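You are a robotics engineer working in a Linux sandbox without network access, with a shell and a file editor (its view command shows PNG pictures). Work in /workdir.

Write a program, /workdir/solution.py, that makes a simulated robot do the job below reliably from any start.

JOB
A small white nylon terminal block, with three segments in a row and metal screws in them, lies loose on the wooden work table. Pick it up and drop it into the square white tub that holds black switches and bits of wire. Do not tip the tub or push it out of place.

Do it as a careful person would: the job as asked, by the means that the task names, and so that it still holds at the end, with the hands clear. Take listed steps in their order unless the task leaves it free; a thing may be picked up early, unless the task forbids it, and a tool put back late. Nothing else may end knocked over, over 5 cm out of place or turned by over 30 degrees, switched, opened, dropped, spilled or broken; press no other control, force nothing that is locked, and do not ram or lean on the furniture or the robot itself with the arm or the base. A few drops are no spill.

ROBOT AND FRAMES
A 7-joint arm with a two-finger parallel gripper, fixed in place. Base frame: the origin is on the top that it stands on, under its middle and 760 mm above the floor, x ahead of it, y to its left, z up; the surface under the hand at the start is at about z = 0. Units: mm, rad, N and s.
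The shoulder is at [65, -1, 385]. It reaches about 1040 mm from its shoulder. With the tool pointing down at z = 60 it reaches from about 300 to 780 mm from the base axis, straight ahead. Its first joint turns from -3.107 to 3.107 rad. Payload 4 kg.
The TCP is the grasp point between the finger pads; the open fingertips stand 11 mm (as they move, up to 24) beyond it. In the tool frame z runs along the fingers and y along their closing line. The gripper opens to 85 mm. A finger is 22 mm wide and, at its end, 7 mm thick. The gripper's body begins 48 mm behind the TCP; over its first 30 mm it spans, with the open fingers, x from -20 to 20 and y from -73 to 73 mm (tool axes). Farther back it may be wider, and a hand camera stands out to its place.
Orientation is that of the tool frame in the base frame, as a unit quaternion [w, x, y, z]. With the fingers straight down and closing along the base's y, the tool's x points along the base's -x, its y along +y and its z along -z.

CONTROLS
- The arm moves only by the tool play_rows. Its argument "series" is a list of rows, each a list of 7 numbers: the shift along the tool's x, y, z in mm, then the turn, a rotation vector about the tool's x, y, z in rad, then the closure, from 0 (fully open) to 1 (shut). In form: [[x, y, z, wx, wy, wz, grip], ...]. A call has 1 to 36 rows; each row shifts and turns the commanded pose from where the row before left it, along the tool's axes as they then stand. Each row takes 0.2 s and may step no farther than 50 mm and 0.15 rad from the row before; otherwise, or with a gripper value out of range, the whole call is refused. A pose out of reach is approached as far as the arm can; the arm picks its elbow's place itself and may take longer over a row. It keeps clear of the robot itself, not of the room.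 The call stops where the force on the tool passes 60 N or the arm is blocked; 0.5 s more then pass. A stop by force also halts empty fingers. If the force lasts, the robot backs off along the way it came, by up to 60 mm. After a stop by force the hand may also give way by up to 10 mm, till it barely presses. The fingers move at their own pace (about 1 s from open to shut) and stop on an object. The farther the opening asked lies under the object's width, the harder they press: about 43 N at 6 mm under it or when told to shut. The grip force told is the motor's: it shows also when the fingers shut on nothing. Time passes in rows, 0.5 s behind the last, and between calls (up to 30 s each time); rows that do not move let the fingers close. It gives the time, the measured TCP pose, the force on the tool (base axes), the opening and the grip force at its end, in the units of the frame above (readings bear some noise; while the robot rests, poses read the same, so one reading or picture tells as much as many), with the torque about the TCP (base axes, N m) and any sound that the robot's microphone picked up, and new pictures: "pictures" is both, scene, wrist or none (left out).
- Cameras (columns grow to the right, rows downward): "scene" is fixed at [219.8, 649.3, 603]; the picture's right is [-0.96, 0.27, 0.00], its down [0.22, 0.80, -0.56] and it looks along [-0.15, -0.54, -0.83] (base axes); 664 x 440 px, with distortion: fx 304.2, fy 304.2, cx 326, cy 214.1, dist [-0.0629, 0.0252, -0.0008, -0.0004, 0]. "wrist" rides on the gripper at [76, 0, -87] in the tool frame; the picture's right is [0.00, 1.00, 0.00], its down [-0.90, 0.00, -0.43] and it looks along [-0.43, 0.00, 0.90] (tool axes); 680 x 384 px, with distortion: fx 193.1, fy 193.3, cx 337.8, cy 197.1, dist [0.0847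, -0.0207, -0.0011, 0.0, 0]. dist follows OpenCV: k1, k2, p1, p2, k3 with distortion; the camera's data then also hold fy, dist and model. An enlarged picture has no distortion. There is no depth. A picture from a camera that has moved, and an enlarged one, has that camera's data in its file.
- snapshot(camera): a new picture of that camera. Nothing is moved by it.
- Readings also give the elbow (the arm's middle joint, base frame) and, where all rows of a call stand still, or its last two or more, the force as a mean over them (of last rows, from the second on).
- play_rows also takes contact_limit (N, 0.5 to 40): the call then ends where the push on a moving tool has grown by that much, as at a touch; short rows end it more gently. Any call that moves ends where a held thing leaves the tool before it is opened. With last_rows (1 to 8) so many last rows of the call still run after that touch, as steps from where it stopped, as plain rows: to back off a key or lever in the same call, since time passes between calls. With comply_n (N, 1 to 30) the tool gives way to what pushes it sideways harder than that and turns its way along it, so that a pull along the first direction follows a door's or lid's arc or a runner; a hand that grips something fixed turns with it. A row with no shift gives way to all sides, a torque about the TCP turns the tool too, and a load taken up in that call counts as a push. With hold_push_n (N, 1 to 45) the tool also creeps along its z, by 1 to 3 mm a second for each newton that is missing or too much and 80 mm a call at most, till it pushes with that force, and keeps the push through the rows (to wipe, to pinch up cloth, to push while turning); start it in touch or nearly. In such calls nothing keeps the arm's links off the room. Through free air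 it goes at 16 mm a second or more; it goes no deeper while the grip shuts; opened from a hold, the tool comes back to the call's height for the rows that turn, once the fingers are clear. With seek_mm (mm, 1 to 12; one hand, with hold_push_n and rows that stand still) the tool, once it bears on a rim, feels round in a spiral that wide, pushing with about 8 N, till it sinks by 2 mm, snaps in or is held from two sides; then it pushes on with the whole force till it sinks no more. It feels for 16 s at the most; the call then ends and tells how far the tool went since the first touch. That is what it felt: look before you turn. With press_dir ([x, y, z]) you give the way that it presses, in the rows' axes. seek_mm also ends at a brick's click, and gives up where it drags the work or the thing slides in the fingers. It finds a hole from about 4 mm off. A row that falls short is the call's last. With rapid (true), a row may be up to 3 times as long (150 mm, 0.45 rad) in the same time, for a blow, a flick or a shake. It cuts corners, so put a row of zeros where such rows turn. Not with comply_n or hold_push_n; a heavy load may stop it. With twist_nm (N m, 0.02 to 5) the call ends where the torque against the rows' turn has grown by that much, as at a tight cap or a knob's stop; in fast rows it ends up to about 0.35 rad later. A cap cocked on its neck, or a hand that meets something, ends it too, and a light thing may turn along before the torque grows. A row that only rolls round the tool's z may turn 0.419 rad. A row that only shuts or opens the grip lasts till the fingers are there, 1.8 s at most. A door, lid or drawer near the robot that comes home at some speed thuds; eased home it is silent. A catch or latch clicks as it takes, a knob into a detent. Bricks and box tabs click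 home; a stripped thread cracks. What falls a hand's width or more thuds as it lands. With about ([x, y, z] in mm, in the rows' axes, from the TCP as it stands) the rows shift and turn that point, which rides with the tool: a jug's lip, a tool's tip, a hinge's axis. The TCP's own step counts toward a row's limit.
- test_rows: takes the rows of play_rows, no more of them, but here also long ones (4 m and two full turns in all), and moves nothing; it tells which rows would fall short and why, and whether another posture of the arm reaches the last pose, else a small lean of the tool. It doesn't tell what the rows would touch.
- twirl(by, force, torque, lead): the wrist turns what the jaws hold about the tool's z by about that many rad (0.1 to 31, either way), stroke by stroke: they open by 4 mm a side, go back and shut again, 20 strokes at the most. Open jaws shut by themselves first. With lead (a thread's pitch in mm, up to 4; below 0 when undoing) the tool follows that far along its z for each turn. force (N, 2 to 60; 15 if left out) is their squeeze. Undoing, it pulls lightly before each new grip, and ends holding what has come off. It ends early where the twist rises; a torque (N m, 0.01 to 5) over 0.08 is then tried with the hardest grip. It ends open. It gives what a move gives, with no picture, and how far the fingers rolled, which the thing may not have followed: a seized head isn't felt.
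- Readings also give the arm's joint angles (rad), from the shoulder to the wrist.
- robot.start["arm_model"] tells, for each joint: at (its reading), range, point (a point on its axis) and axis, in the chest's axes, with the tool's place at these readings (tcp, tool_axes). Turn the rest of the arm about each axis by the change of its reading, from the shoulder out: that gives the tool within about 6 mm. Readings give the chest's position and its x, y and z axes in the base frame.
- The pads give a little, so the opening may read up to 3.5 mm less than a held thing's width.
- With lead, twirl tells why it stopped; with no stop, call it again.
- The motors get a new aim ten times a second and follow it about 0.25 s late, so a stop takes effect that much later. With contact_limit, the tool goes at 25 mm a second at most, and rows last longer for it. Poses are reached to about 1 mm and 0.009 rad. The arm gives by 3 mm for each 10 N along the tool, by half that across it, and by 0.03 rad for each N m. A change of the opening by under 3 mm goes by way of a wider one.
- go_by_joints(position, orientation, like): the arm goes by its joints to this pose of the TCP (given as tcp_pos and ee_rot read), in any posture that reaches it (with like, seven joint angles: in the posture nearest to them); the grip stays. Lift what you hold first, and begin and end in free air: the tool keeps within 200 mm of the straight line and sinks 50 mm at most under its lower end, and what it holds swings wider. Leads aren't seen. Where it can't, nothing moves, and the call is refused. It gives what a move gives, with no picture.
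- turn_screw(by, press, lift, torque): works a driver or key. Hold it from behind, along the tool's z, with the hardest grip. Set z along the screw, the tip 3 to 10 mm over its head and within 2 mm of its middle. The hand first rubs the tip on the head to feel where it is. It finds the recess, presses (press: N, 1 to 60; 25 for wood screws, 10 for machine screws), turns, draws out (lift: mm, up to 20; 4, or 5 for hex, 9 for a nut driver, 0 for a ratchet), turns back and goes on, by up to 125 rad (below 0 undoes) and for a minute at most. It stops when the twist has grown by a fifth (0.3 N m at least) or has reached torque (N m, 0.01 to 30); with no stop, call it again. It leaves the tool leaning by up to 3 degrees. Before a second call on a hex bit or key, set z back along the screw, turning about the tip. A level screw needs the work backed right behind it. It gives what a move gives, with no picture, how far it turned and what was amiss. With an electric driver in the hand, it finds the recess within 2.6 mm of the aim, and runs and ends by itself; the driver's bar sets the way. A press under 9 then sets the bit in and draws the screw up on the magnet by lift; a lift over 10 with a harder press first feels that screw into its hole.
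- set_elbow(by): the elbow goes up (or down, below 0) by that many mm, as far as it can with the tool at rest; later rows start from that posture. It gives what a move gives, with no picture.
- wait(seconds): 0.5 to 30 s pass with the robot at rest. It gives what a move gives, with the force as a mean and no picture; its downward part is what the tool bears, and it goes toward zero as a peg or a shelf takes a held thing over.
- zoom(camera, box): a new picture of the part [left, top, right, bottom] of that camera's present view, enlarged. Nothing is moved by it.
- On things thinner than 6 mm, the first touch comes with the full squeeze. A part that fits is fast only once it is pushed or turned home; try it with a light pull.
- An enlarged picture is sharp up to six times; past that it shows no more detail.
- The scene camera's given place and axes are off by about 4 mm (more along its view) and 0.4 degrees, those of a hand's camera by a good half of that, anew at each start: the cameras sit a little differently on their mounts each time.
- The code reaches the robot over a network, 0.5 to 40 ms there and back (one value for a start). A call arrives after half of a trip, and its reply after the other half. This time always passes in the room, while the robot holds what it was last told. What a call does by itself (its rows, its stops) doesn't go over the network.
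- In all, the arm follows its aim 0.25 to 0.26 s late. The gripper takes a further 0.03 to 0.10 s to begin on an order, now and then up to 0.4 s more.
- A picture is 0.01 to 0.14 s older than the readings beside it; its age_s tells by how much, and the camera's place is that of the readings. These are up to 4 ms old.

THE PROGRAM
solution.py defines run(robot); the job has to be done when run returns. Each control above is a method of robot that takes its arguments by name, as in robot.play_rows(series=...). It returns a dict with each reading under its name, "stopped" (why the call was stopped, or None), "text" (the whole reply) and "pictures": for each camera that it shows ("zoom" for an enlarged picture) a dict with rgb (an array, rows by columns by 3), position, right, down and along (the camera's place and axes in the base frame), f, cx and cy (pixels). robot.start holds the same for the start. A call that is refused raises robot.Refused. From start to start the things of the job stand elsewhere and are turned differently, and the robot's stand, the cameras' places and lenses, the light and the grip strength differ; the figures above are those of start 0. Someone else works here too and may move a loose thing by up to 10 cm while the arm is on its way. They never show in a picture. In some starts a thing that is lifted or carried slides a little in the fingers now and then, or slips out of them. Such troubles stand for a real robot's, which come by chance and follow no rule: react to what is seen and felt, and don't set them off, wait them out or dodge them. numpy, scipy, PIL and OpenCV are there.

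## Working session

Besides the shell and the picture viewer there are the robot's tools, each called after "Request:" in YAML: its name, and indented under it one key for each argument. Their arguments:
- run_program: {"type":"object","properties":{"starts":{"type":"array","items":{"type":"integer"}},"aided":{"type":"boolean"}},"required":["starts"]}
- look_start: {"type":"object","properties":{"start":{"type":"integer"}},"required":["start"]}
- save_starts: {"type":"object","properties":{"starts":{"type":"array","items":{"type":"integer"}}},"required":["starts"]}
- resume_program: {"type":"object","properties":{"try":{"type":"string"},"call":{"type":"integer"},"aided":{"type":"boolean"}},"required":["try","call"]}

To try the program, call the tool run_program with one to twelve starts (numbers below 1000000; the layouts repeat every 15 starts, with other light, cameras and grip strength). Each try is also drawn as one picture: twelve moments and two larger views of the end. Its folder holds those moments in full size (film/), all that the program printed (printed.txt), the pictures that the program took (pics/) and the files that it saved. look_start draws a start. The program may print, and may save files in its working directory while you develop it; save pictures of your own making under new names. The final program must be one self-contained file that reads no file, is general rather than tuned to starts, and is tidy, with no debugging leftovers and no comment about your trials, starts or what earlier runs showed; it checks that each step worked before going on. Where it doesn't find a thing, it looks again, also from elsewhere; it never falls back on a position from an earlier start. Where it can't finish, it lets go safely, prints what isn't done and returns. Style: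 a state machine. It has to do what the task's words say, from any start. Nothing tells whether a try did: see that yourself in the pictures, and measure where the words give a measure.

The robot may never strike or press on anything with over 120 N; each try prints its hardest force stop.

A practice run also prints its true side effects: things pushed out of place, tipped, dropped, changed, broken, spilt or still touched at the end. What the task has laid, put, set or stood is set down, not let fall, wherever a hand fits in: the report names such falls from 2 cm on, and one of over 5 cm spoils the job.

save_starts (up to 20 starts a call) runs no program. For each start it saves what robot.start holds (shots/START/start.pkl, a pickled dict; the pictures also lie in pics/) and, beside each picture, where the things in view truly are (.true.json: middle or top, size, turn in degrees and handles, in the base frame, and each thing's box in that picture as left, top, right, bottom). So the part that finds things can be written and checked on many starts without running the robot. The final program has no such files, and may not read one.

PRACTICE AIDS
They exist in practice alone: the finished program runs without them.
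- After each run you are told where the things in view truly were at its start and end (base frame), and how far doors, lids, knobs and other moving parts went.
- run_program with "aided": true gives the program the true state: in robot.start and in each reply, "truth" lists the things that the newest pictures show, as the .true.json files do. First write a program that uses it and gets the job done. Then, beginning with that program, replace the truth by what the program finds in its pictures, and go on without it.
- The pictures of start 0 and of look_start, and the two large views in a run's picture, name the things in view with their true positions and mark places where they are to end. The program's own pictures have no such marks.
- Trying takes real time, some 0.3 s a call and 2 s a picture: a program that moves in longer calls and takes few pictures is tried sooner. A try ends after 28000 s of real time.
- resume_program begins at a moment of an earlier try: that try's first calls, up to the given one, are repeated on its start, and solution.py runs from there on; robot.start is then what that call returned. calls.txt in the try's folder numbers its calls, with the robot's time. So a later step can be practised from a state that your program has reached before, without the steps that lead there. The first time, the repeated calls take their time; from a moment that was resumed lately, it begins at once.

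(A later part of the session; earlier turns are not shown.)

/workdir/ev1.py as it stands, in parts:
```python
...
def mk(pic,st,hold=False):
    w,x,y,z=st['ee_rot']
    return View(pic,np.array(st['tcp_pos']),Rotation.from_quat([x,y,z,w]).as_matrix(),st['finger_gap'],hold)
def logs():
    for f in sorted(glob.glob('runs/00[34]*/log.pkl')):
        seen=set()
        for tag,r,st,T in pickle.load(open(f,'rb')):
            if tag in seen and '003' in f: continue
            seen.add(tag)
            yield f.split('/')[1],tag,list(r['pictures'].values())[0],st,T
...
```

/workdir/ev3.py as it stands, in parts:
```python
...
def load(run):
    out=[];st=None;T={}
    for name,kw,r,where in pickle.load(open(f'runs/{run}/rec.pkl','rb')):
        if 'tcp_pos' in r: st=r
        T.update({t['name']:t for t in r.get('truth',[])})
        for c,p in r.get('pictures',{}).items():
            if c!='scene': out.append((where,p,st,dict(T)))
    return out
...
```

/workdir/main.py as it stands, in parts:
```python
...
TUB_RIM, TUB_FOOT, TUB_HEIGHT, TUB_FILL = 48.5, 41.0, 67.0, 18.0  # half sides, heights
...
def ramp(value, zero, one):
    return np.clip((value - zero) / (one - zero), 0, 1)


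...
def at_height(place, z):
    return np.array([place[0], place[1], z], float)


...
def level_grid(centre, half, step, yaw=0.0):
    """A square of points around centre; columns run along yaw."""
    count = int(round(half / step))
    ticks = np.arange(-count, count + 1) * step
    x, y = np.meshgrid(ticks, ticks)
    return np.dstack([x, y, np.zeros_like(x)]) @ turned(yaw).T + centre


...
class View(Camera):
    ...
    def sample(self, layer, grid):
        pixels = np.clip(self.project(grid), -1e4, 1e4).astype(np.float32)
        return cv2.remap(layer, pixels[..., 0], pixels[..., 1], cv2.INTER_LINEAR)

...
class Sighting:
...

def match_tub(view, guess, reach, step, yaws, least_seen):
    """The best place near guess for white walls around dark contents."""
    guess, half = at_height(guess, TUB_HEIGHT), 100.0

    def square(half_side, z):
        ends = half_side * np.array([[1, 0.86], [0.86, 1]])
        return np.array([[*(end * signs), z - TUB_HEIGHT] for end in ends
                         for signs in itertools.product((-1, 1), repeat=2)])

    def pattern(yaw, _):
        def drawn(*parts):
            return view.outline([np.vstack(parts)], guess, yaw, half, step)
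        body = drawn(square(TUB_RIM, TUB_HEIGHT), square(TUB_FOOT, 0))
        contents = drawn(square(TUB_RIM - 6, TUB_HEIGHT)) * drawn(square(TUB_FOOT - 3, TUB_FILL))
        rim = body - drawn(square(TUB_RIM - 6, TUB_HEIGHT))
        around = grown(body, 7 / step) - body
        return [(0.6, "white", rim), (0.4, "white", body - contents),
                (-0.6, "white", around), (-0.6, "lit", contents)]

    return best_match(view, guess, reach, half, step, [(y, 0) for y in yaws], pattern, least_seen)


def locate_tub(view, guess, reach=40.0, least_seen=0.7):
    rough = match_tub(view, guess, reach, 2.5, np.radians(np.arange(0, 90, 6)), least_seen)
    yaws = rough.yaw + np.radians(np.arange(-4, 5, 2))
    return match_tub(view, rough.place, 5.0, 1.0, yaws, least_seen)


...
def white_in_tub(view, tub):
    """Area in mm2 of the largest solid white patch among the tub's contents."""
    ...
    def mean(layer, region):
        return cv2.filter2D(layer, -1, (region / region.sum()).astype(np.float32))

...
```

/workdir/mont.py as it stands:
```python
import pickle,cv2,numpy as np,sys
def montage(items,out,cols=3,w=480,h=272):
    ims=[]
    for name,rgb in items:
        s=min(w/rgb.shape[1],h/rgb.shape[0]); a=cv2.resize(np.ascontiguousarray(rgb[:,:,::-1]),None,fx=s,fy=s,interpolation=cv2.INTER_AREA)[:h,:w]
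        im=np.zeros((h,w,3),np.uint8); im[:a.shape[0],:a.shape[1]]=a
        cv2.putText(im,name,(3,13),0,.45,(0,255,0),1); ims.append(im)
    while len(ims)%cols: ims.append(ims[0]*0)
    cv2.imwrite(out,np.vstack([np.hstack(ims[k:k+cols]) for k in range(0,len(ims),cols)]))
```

View /workdir/pics/a.png

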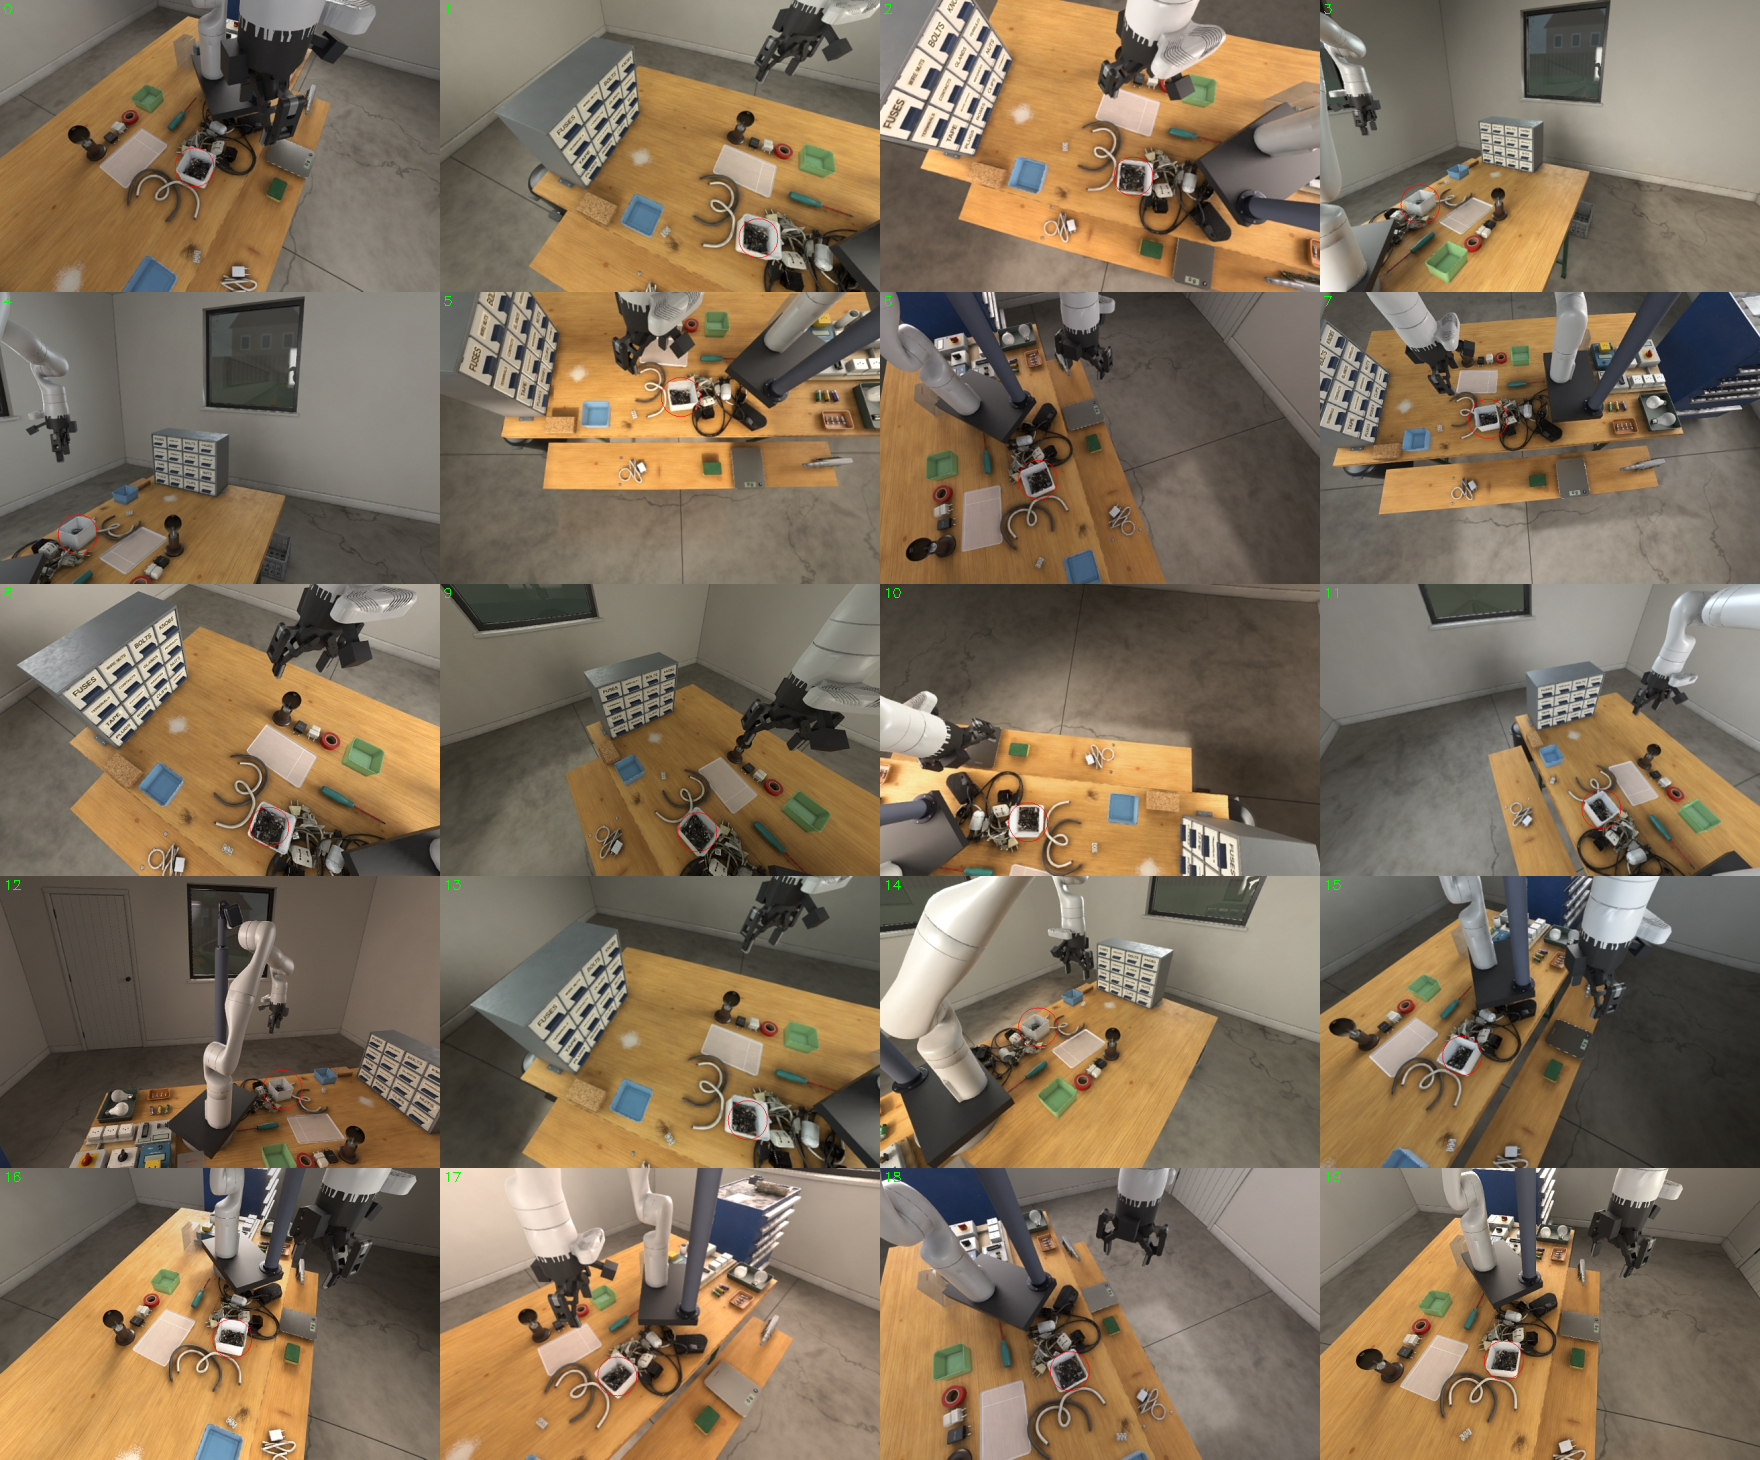

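```bash
cd /workdir; cat ev3.py | head -30; cat > ev6.py <<'E'
from ev1 import *
from mont import montage
ims=[];out=[]
def rim_white(view,place,yaw):
    grid=level_grid(at_height(place,TUB_HEIGHT),TUB_RIM+4,1.0,yaw)
    n=len(grid)//2
    t=np.arange(-n,n+1); d=np.maximum(*np.abs(np.meshgrid(t,t)))
    seen=view.sample(view.clear,grid); w=view.sample(view.white,grid); l=view.sample(view.lit,grid)
    rim=(d>TUB_RIM-6)&(d<TUB_RIM)
    return (w*seen)[rim].sum()/seen[rim].sum(), seen[rim].mean()
for name,tag,pic,st,T in logs():
    if tag in('tubz','tub'):
        v=mk(pic,st); c=np.array(T[U]['centre']); s=locate_tub(v,c); out.append(f'{name} {tag} before {white_in_tub(v,s):.0f}')
    if tag=='in':
        v=mk(pic,st,True); c=np.array(T[U]['centre']); y=np.radians(T[U]['yaw'])
        r=[rim_white(v,c+d,y)[0] for d in ([0,0,0],[4,0,0],[0,4,0],[-4,0,0],[0,-4,0],[20,0,0],[0,20,0],[-20,0,0],[0,-20,0],[60,0,0],[0,60,0],[-60,0,0],[0,-60,0])]
        print(name,np.round(r,2), round(rim_white(v,c,y)[1],2))
        ims.append((name,np.array(pic['rgb'])))
print('; '.join(out))
montage(ims[:9],'pics/a.png',3)
E
python3 ev6.py; python3 - <<'E'
import pickle,numpy as np
from main import *
import __main__
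R=pickle.load(open('/workdir/R.pkl','rb'))
T=[(round(r[2].fit,2),round(r[2].rhythm,2)) for r in R if r[1]]; F=[(round(r[2].fit,2),round(r[2].rhythm,2)) for r in R if not r[1]]
print(len(T),sorted(T,key=sum)[:10]); print(len(F),sorted([f for f in F if f[0]>.42],key=sum)[-12:])
E
```

```text
from ev1 import *
from mont import montage
def load(run):
    out=[];st=None;T={}
    for name,kw,r,where in pickle.load(open(f'runs/{run}/rec.pkl','rb')):
        if 'tcp_pos' in r: st=r
        T.update({t['name']:t for t in r.get('truth',[])})
        for c,p in r.get('pictures',{}).items():
            if c!='scene': out.append((where,p,st,dict(T)))
    return out
def stereo_sets(run):
    L=[e for e in load(run) if e[0].startswith('look_closely<inspect')]
    return [L[i:i+3] for i in range(0,len(L)-2,3)]
def stereo_pic(S):
    views=[mk(p,st) for _,p,st,T in S]; T=S[0][3]
    b=locate_block(views[0],at_height(T[B]['centre'],7.5)); t=time.time()
    top,o=neighbours(views,b); t=time.time()-t
    im=views[0].sample(views[0].rgb,level_grid(at_height(b.place,0),125,.5)).astype(np.uint8)//2+40
    im=np.ascontiguousarray(im)
    for p in o:
        c=cv2.applyColorMap(np.uint8([[min(255,p[2]*3.2)]]),cv2.COLORMAP_JET)[0,0][::-1]
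        cv2.circle(im,tuple(int(v) for v in (p-b.place)[:2]*2+250),2,tuple(int(v) for v in c),-1)
    return f'top {top} n{len(o)} t{t:.1f}',im
if __name__=='__main__':
    it=[]
    for run in sys.argv[1:]:
        for S in stereo_sets(run):
            n,im=stereo_pic(S); it.append((run[4:]+n[:9],im))
    montage(it,'pics/a.png',3,440,440)
003_start1 [0.72 0.6  0.71 0.72 0.64 0.56 0.3  0.31 0.62 0.35 0.17 0.17 1.  ] 0.55
003_start10 [0.71 0.54 0.7  0.92 0.67 0.54 0.47 0.37 0.57 0.   0.06 0.21 0.42] 0.4
003_start11 [0.91 0.66 0.74 0.8  0.62 0.32 0.48 0.73 0.56 0.09 0.1  1.   0.18] 0.41
003_start13 [0.72 0.41 0.68 0.79 0.57 0.16 0.09 0.25 0.37  nan 0.13 0.29 0.26] 0.37
003_start14 [0.69 0.76 0.69 0.66 0.56 0.47 0.55 0.53 0.35 0.32 0.52 0.37 0.49] 0.56
003_start2 [0.78 0.6  0.76 0.88 0.78 0.57 0.34 0.32 0.55  nan 0.06 0.23 0.39] 0.4
003_start3 [0.88 0.7  0.79 0.88 0.77 0.34 0.18 0.18 0.54 0.5  0.14 0.14  nan] 0.41
003_start4 [0.75 0.54 0.47 0.54 0.65 0.16 0.04 0.25 0.37  nan 0.07 0.29 0.27] 0.4
003_start5 [0.82 0.75 0.91 0.83 0.67 0.7  0.42 0.3  0.45  nan 0.07 0.23 0.36] 0.38
003_start6 [0.8  0.66 0.71 0.59 0.56 0.13 0.11 0.24 0.31  nan 0.07 0.29 0.26] 0.41
003_start7 [0.94 0.8  0.84 0.92 0.83 0.44 0.3  0.78 0.86 0.16 0.23 0.54  nan] 0.4
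003_start8 [0.71 0.78 0.63 0.67 0.87 0.57 0.52 0.46 0.38 0.58 0.88 0.65 0.35] 0.4
003_start1 tub before 326; 003_start1 tubz before 219; 003_start10 tub before 140; 003_start10 tubz before 67; 003_start11 tub before 306; 003_start11 tubz before 180; 003_start13 tub before 226; 003_start13 tubz before 102; 003_start14 tub before 299; 003_start14 tubz before 202; 003_start2 tub before 166; 003_start2 tubz before 104; 003_start3 tub before 181; 003_start3 tubz before 104; 003_start4 tub before 140; 003_start4 tubz before 276; 003_start5 tub before 317; 003_start5 tubz before 52; 003_start6 tub before 326; 003_start6 tubz before 102; 003_start7 tub before 203; 003_start7 tubz before 245; 003_start8 tub before 200; 003_start8 tubz before 241
61 [(0.66, 0.49), (0.91, 0.33), (0.92, 0.33), (0.91, 0.35), (0.89, 0.43), (0.91, 0.43), (0.93, 0.42), (0.92, 0.44), (0.9, 0.46), (0.91, 0.45)]
146 [(0.44, 0.2), (0.73, -0.09), (0.72, -0.07), (0.75, -0.1), (0.73, -0.07), (0.45, 0.22), (0.44, 0.23), (0.44, 0.24), (0.44, 0.28), (0.56, 0.2), (0.45, 0.32), (0.48, 0.29)]/workdir/ev6.py:10: RuntimeWarning: invalid value encountered in scalar divide
  return (w*seen)[rim].sum()/seen[rim].sum(), seen[rim].mean()
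```

View /workdir/pics/a.png

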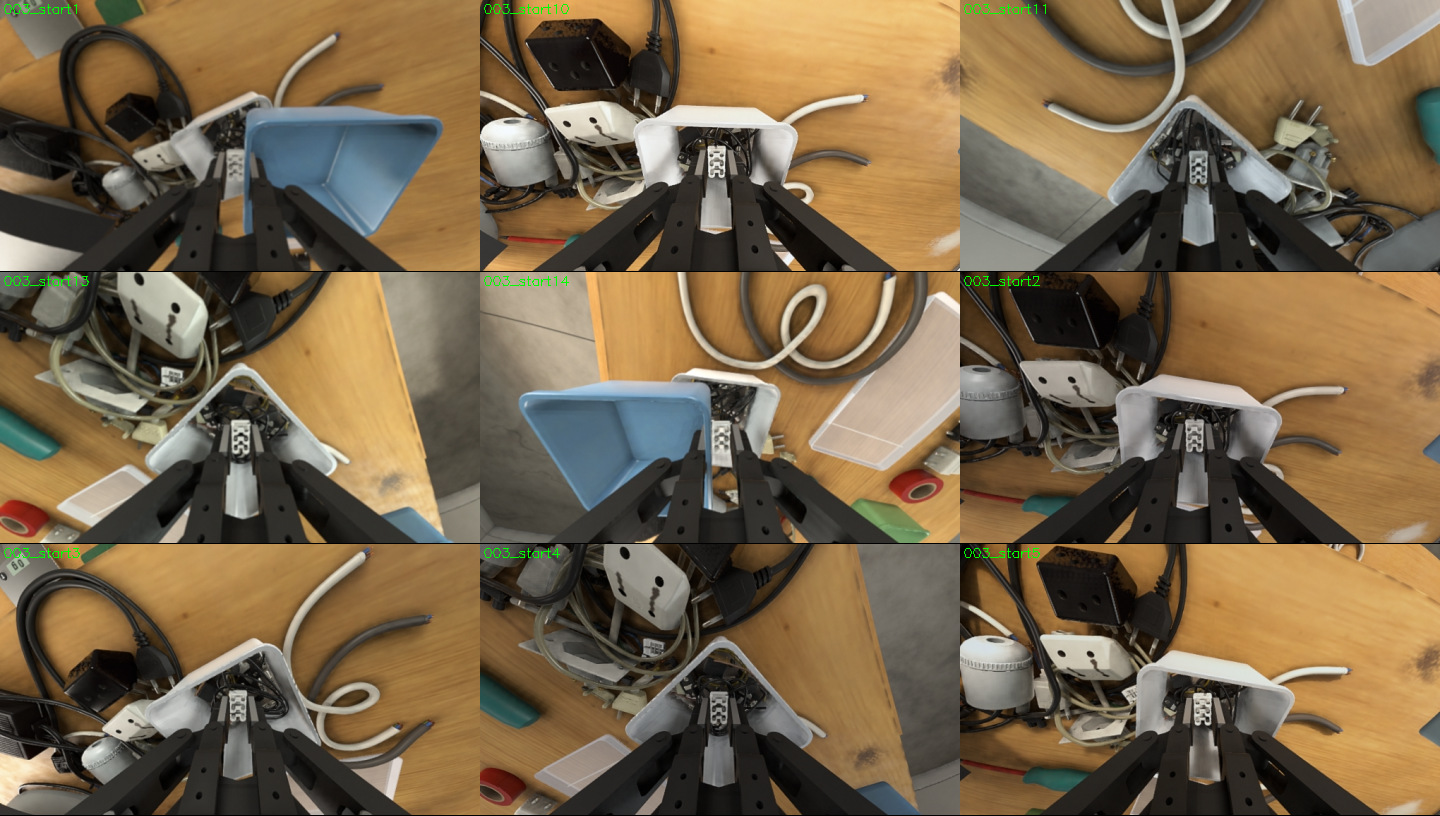

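```bash
cd /workdir; cat > ev6.py <<'E'
from ev3 import *
ims=[]
def add(name,v,c):
    s=locate_tub(v,c); g=level_grid(at_height(s.place,25),50,.5,s.yaw)
    a=v.sample(v.rgb,g).astype(np.uint8); w=(cv2.GaussianBlur(v.sample(v.white,g),(0,0),4)*255).astype(np.uint8)
    cv2.rectangle(a,(28,28),(172,172),(255,0,0),1)
    ims.append((f'{name} {white_in_tub(v,s):.0f} {np.round(s.place-c)[:2]}',np.hstack([a,np.dstack([w]*3)])))
for run in sorted(glob.glob('runs/00[56]*')):
    for where,p,st,T in load(run[5:]):
        if 'tub_from_above' in where and U in T:
            add(run[5:],mk(p,st),np.array(T[U]['centre']))
for name,tag,pic,st,T in logs():
    if tag in('end',): add(name,mk(pic,st),np.array(T[U]['centre']))
montage(ims[:24],'pics/a.png',4,402,201)
E
python3 ev6.py
```

```text
(no output)
```

View /workdir/pics/a.png

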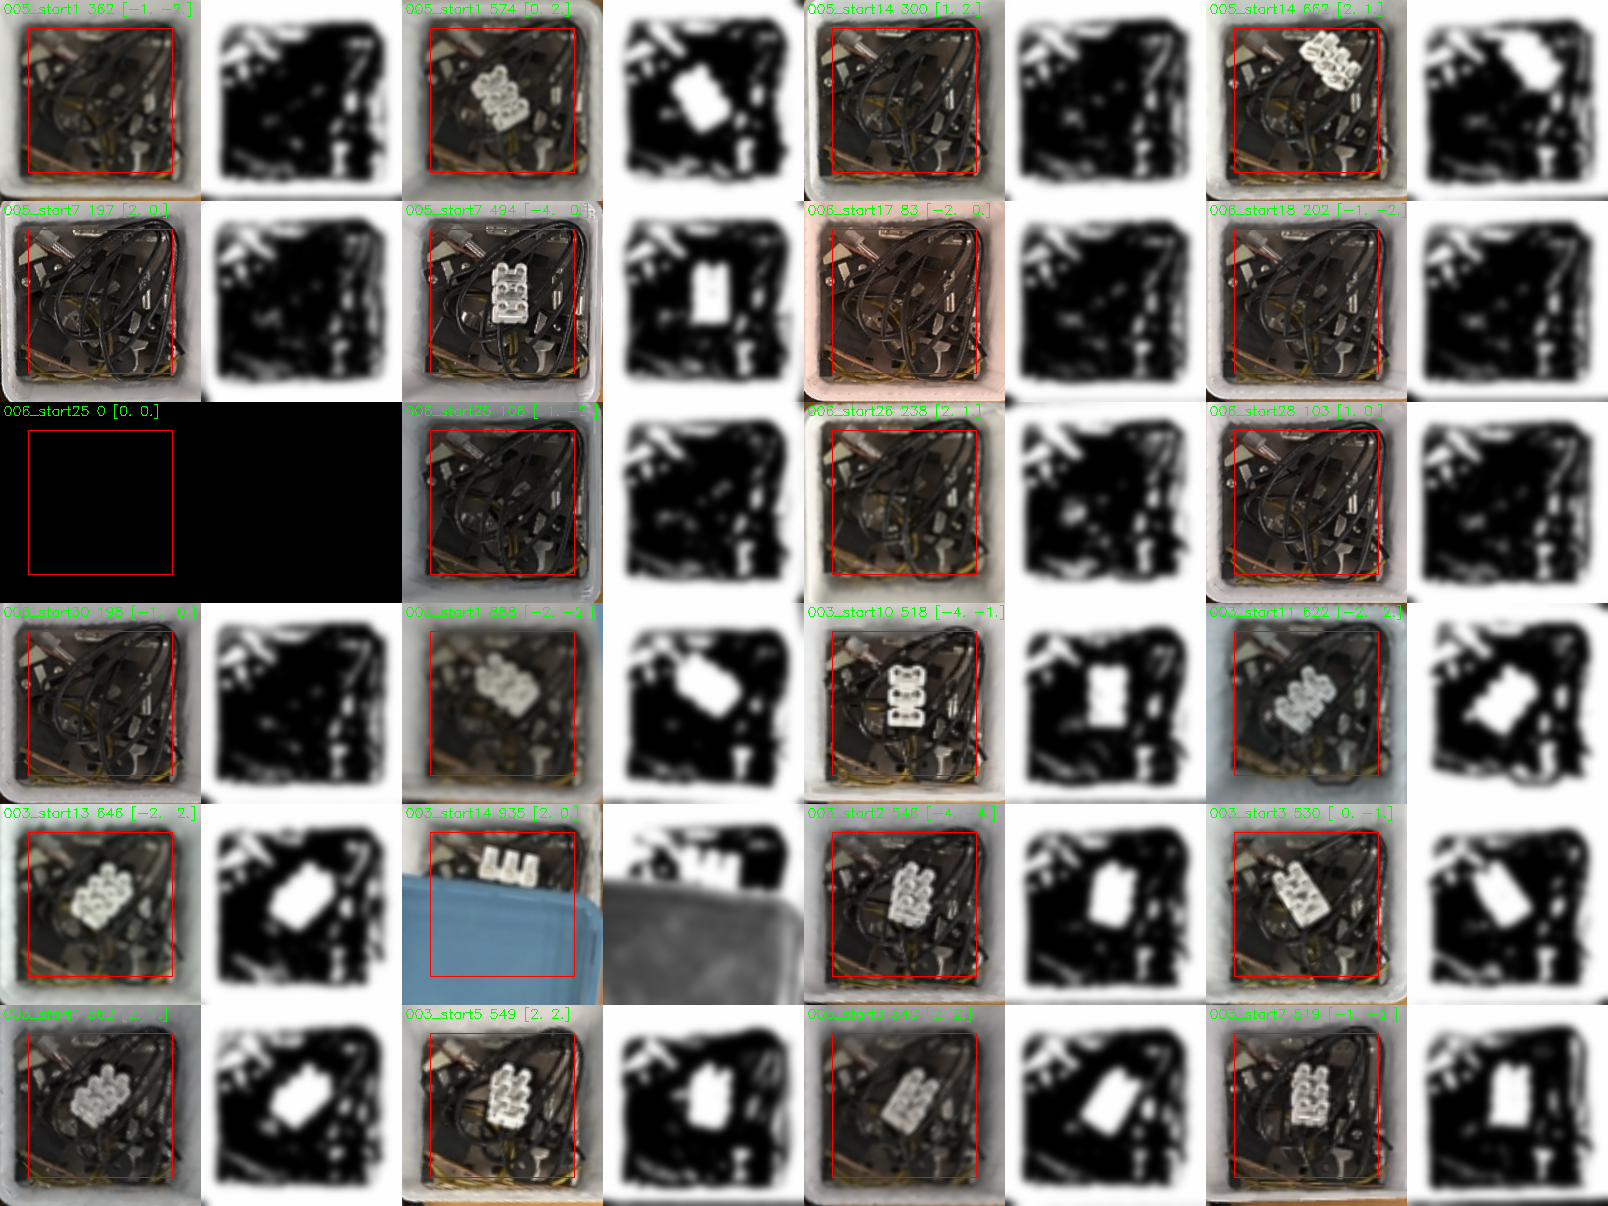

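```bash
cd /workdir; cat > ev6.py <<'E'
from ev3 import *
def solid(view,tub,r=7.,inset=3):
    step=.5
    grid = level_grid(at_height(tub.place, TUB_FILL + 7), TUB_FOOT - inset, step, tub.yaw)
    disc=(np.linalg.norm(level_grid(np.zeros(3), r, step), axis=2)<r).astype(np.float32)
    a=cv2.matchTemplate(view.sample(view.white,grid),disc/disc.sum(),cv2.TM_CCORR).max()
    g=view.sample(view.grey,grid)
    wall=np.percentile(view.sample(view.grey,level_grid(tub.place,TUB_RIM,1.,tub.yaw)),85)
    b=cv2.matchTemplate(ramp(g/wall,.35,.65).astype(np.float32)*view.sample(view.white,grid),disc/disc.sum(),cv2.TM_CCORR).max()
    return round(float(a),2),round(float(b),2)
E=[];F=[]
def add(v,c,full):
    s=locate_tub(v,c)
    if s.fit>.45:(F if full else E).append(solid(v,s))
for run in sorted(glob.glob('runs/00[56]*')):
    for where,p,st,T in load(run[5:]):
        if 'tub_from_above' in where and U in T: add(mk(p,st),np.array(T[U]['centre']),'verify' in where)
for name,tag,pic,st,T in logs():
    if tag in('end','tubz'): add(mk(pic,st),np.array(T[U]['centre']),tag=='end')
print(sorted(E));print(sorted(F))
E
python3 ev6.py
```

```text
[(0.57, 0.5), (0.61, 0.46), (0.62, 0.48), (0.62, 0.49), (0.64, 0.45), (0.64, 0.49), (0.64, 0.51), (0.66, 0.49), (0.66, 0.53), (0.67, 0.52), (0.68, 0.53), (0.68, 0.53), (0.7, 0.53), (0.72, 0.51), (0.72, 0.51), (0.72, 0.53), (0.73, 0.52), (0.73, 0.55), (0.74, 0.51), (0.76, 0.55), (0.78, 0.57)]
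[(1.0, 0.95), (1.0, 0.96), (1.0, 0.97), (1.0, 0.98), (1.0, 0.99), (1.0, 0.99), (1.0, 1.0), (1.0, 1.0), (1.0, 1.0), (1.0, 1.0), (1.0, 1.0), (1.0, 1.0), (1.0, 1.0), (1.0, 1.0)]
```

```bash
cd /workdir; cat > ev7.py <<'E'
from ev3 import *
S=[(n,mk(pic,st,True),T) for n,tag,pic,st,T in logs() if tag=='in' and n not in('003_start1','003_start14')]
for run in sorted(glob.glob('runs/005*')):
    S+=[(run[5:],mk(p,st,True),T) for where,p,st,T in load(run[5:]) if 'release' in where]
def dark(v,c,y):
    g=level_grid(at_height(c,TUB_FILL+7),TUB_FOOT-8,1.,y); s=v.sample(v.clear,g)
    return (v.sample(v.lit,g)*s).sum()/max(s.sum(),1)
for n,v,T in S:
    c=np.array(T[U]['centre']); y=np.radians(T[U]['yaw'])
    D=([0,0,0],[4,0,0],[0,4,0],[-4,0,0],[0,-4,0],[60,0,0],[0,60,0],[-60,0,0],[0,-60,0])
    print(n,np.round([match_tub(v,c+d,5.,2.5,[y],.1).fit for d in D],2),np.round([dark(v,c+d,y) for d in D],2))
E
python3 ev7.py
```

```text
003_start10 [ 0.69  0.62  0.66  0.68  0.69 -0.48 -0.49 -0.23 -0.25] [0.24 0.09 0.34 0.35 0.08 0.   0.92 0.62 0.88]
003_start11 [ 0.54  0.52  0.53  0.56  0.55 -0.42 -0.42 -0.35 -0.37] [0.24 0.21 0.24 0.29 0.37 0.85 0.78 0.99 0.91]
003_start13 [ 0.53  0.57  0.54  0.55  0.54 -1.   -0.46 -0.12 -0.31] [0.16 0.16 0.11 0.16 0.21 0.   0.87 0.5  0.7 ]
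003_start2 [ 0.71  0.66  0.62  0.67  0.68 -0.46 -0.51 -0.2  -0.23] [0.45 0.31 0.54 0.53 0.32 0.   0.94 0.61 0.88]
003_start3 [ 0.59  0.57  0.6   0.59  0.58 -0.24 -0.36 -0.15 -0.93] [0.17 0.11 0.25 0.37 0.2  0.62 0.88 0.56 0.  ]
003_start4 [ 0.52  0.52  0.48  0.51  0.5  -1.   -0.52 -0.11 -0.32] [0.17 0.17 0.14 0.15 0.21 0.   0.88 0.48 0.7 ]
003_start5 [ 0.66  0.66  0.77  0.72  0.64 -0.86 -0.45 -0.2  -0.23] [0.57 0.4  0.63 0.68 0.52 0.   0.89 0.57 0.72]
003_start6 [ 0.6   0.51  0.57  0.53  0.6  -1.   -0.45 -0.13 -0.26] [0.1  0.09 0.15 0.2  0.16 0.   0.9  0.46 0.62]
003_start7 [ 0.61  0.64  0.73  0.6   0.72 -0.28 -0.35 -0.06 -1.  ] [0.69 0.66 0.76 0.67 0.57 0.81 1.   0.74 0.  ]
003_start8 [ 0.68  0.65  0.61  0.62  0.65 -0.36 -0.35 -0.15 -0.29] [0.36 0.25 0.26 0.47 0.48 0.97 1.   0.63 0.73]
005_start1 [ 0.66  0.67  0.64  0.66  0.67 -0.37 -0.35 -0.91 -0.24] [0.1  0.17 0.21 0.09 0.09 0.79 0.93 0.   0.94]
005_start14 [ 0.54  0.55  0.49  0.59  0.46 -0.21 -0.38 -0.02 -1.  ] [0.53 0.5  0.67 0.54 0.2  0.83 0.98 0.72 0.  ]
005_start7 [ 0.23  0.2   0.23  0.25  0.25 -0.28 -0.31 -1.   -0.36] [0.98 0.98 0.95 0.96 0.93 0.92 0.97 0.   0.98]
```

```bash
cd /workdir; cp main.py main_v1.py; python3 - <<'E'
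s=open('main.py').read()
def rep(a,b):
    global s
    assert s.count(a)==1,(s.count(a),a)
    s=s.replace(a,b)
rep('''def match_tub(view, guess, reach, step, yaws, least_seen):
    """The best place near guess for white walls around dark contents."""''','''def match_tub(view, guess, reach, step, yaws, least_seen, contents_weight=0.6):
    """The best place near guess for white walls around dark contents."""''')
rep('(-0.6, "lit", contents)]','(-contents_weight, "lit", contents)]')
open('main.py','w').write(s)
E
sed -i 's/\[y\],.1).fit/[y],.1,0.).fit/; s/,np.round(\[dark.*$/)/; s/\[60,0,0\],/[30,0,0],[0,30,0],[-30,0,0],[0,-30,0],[60,0,0],/' ev7.py; python3 ev7.py
```

```text
003_start10 [0.74 0.71 0.75 0.77 0.72 0.23 0.2  0.25 0.33 0.12 0.05 0.17 0.35]
003_start11 [0.71 0.68 0.7  0.74 0.75 0.27 0.25 0.3  0.37 0.07 0.18 0.25 0.19]
003_start13 [ 0.65  0.69  0.65  0.69  0.65 -0.06  0.1   0.16  0.18 -0.6   0.12  0.15
  0.18]
003_start2 [0.77 0.74 0.73 0.78 0.78 0.34 0.2  0.25 0.32 0.14 0.05 0.16 0.37]
003_start3 [ 0.71  0.7   0.7   0.73  0.71  0.2   0.16  0.19  0.46  0.25  0.15  0.13
 -0.33]
003_start4 [ 0.63  0.63  0.6   0.63  0.61 -0.03  0.06  0.15  0.17 -0.6   0.07  0.15
  0.15]
003_start5 [ 0.8   0.75  0.79  0.77  0.75  0.34  0.23  0.19  0.31 -0.26  0.08  0.16
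  0.37]
003_start6 [ 0.68  0.62  0.65  0.64  0.65 -0.13  0.12  0.2   0.14 -0.6   0.1   0.14
  0.18]
003_start7 [ 0.79  0.79  0.79  0.77  0.79  0.38  0.28  0.47  0.23  0.2   0.2   0.38
 -0.6 ]
003_start8 [0.84 0.84 0.81 0.83 0.85 0.33 0.24 0.13 0.29 0.24 0.25 0.23 0.09]
005_start1 [ 0.74  0.77  0.74  0.74  0.75  0.25  0.2   0.35  0.43  0.1   0.23 -0.31
  0.36]
005_start14 [ 0.76  0.79  0.77  0.78  0.72  0.52  0.26  0.45  0.1   0.29  0.16  0.41
 -0.5 ]
005_start7 [ 0.83  0.8   0.83  0.85  0.85  0.27  0.25  0.06  0.33  0.28  0.25 -0.6
  0.24]
```

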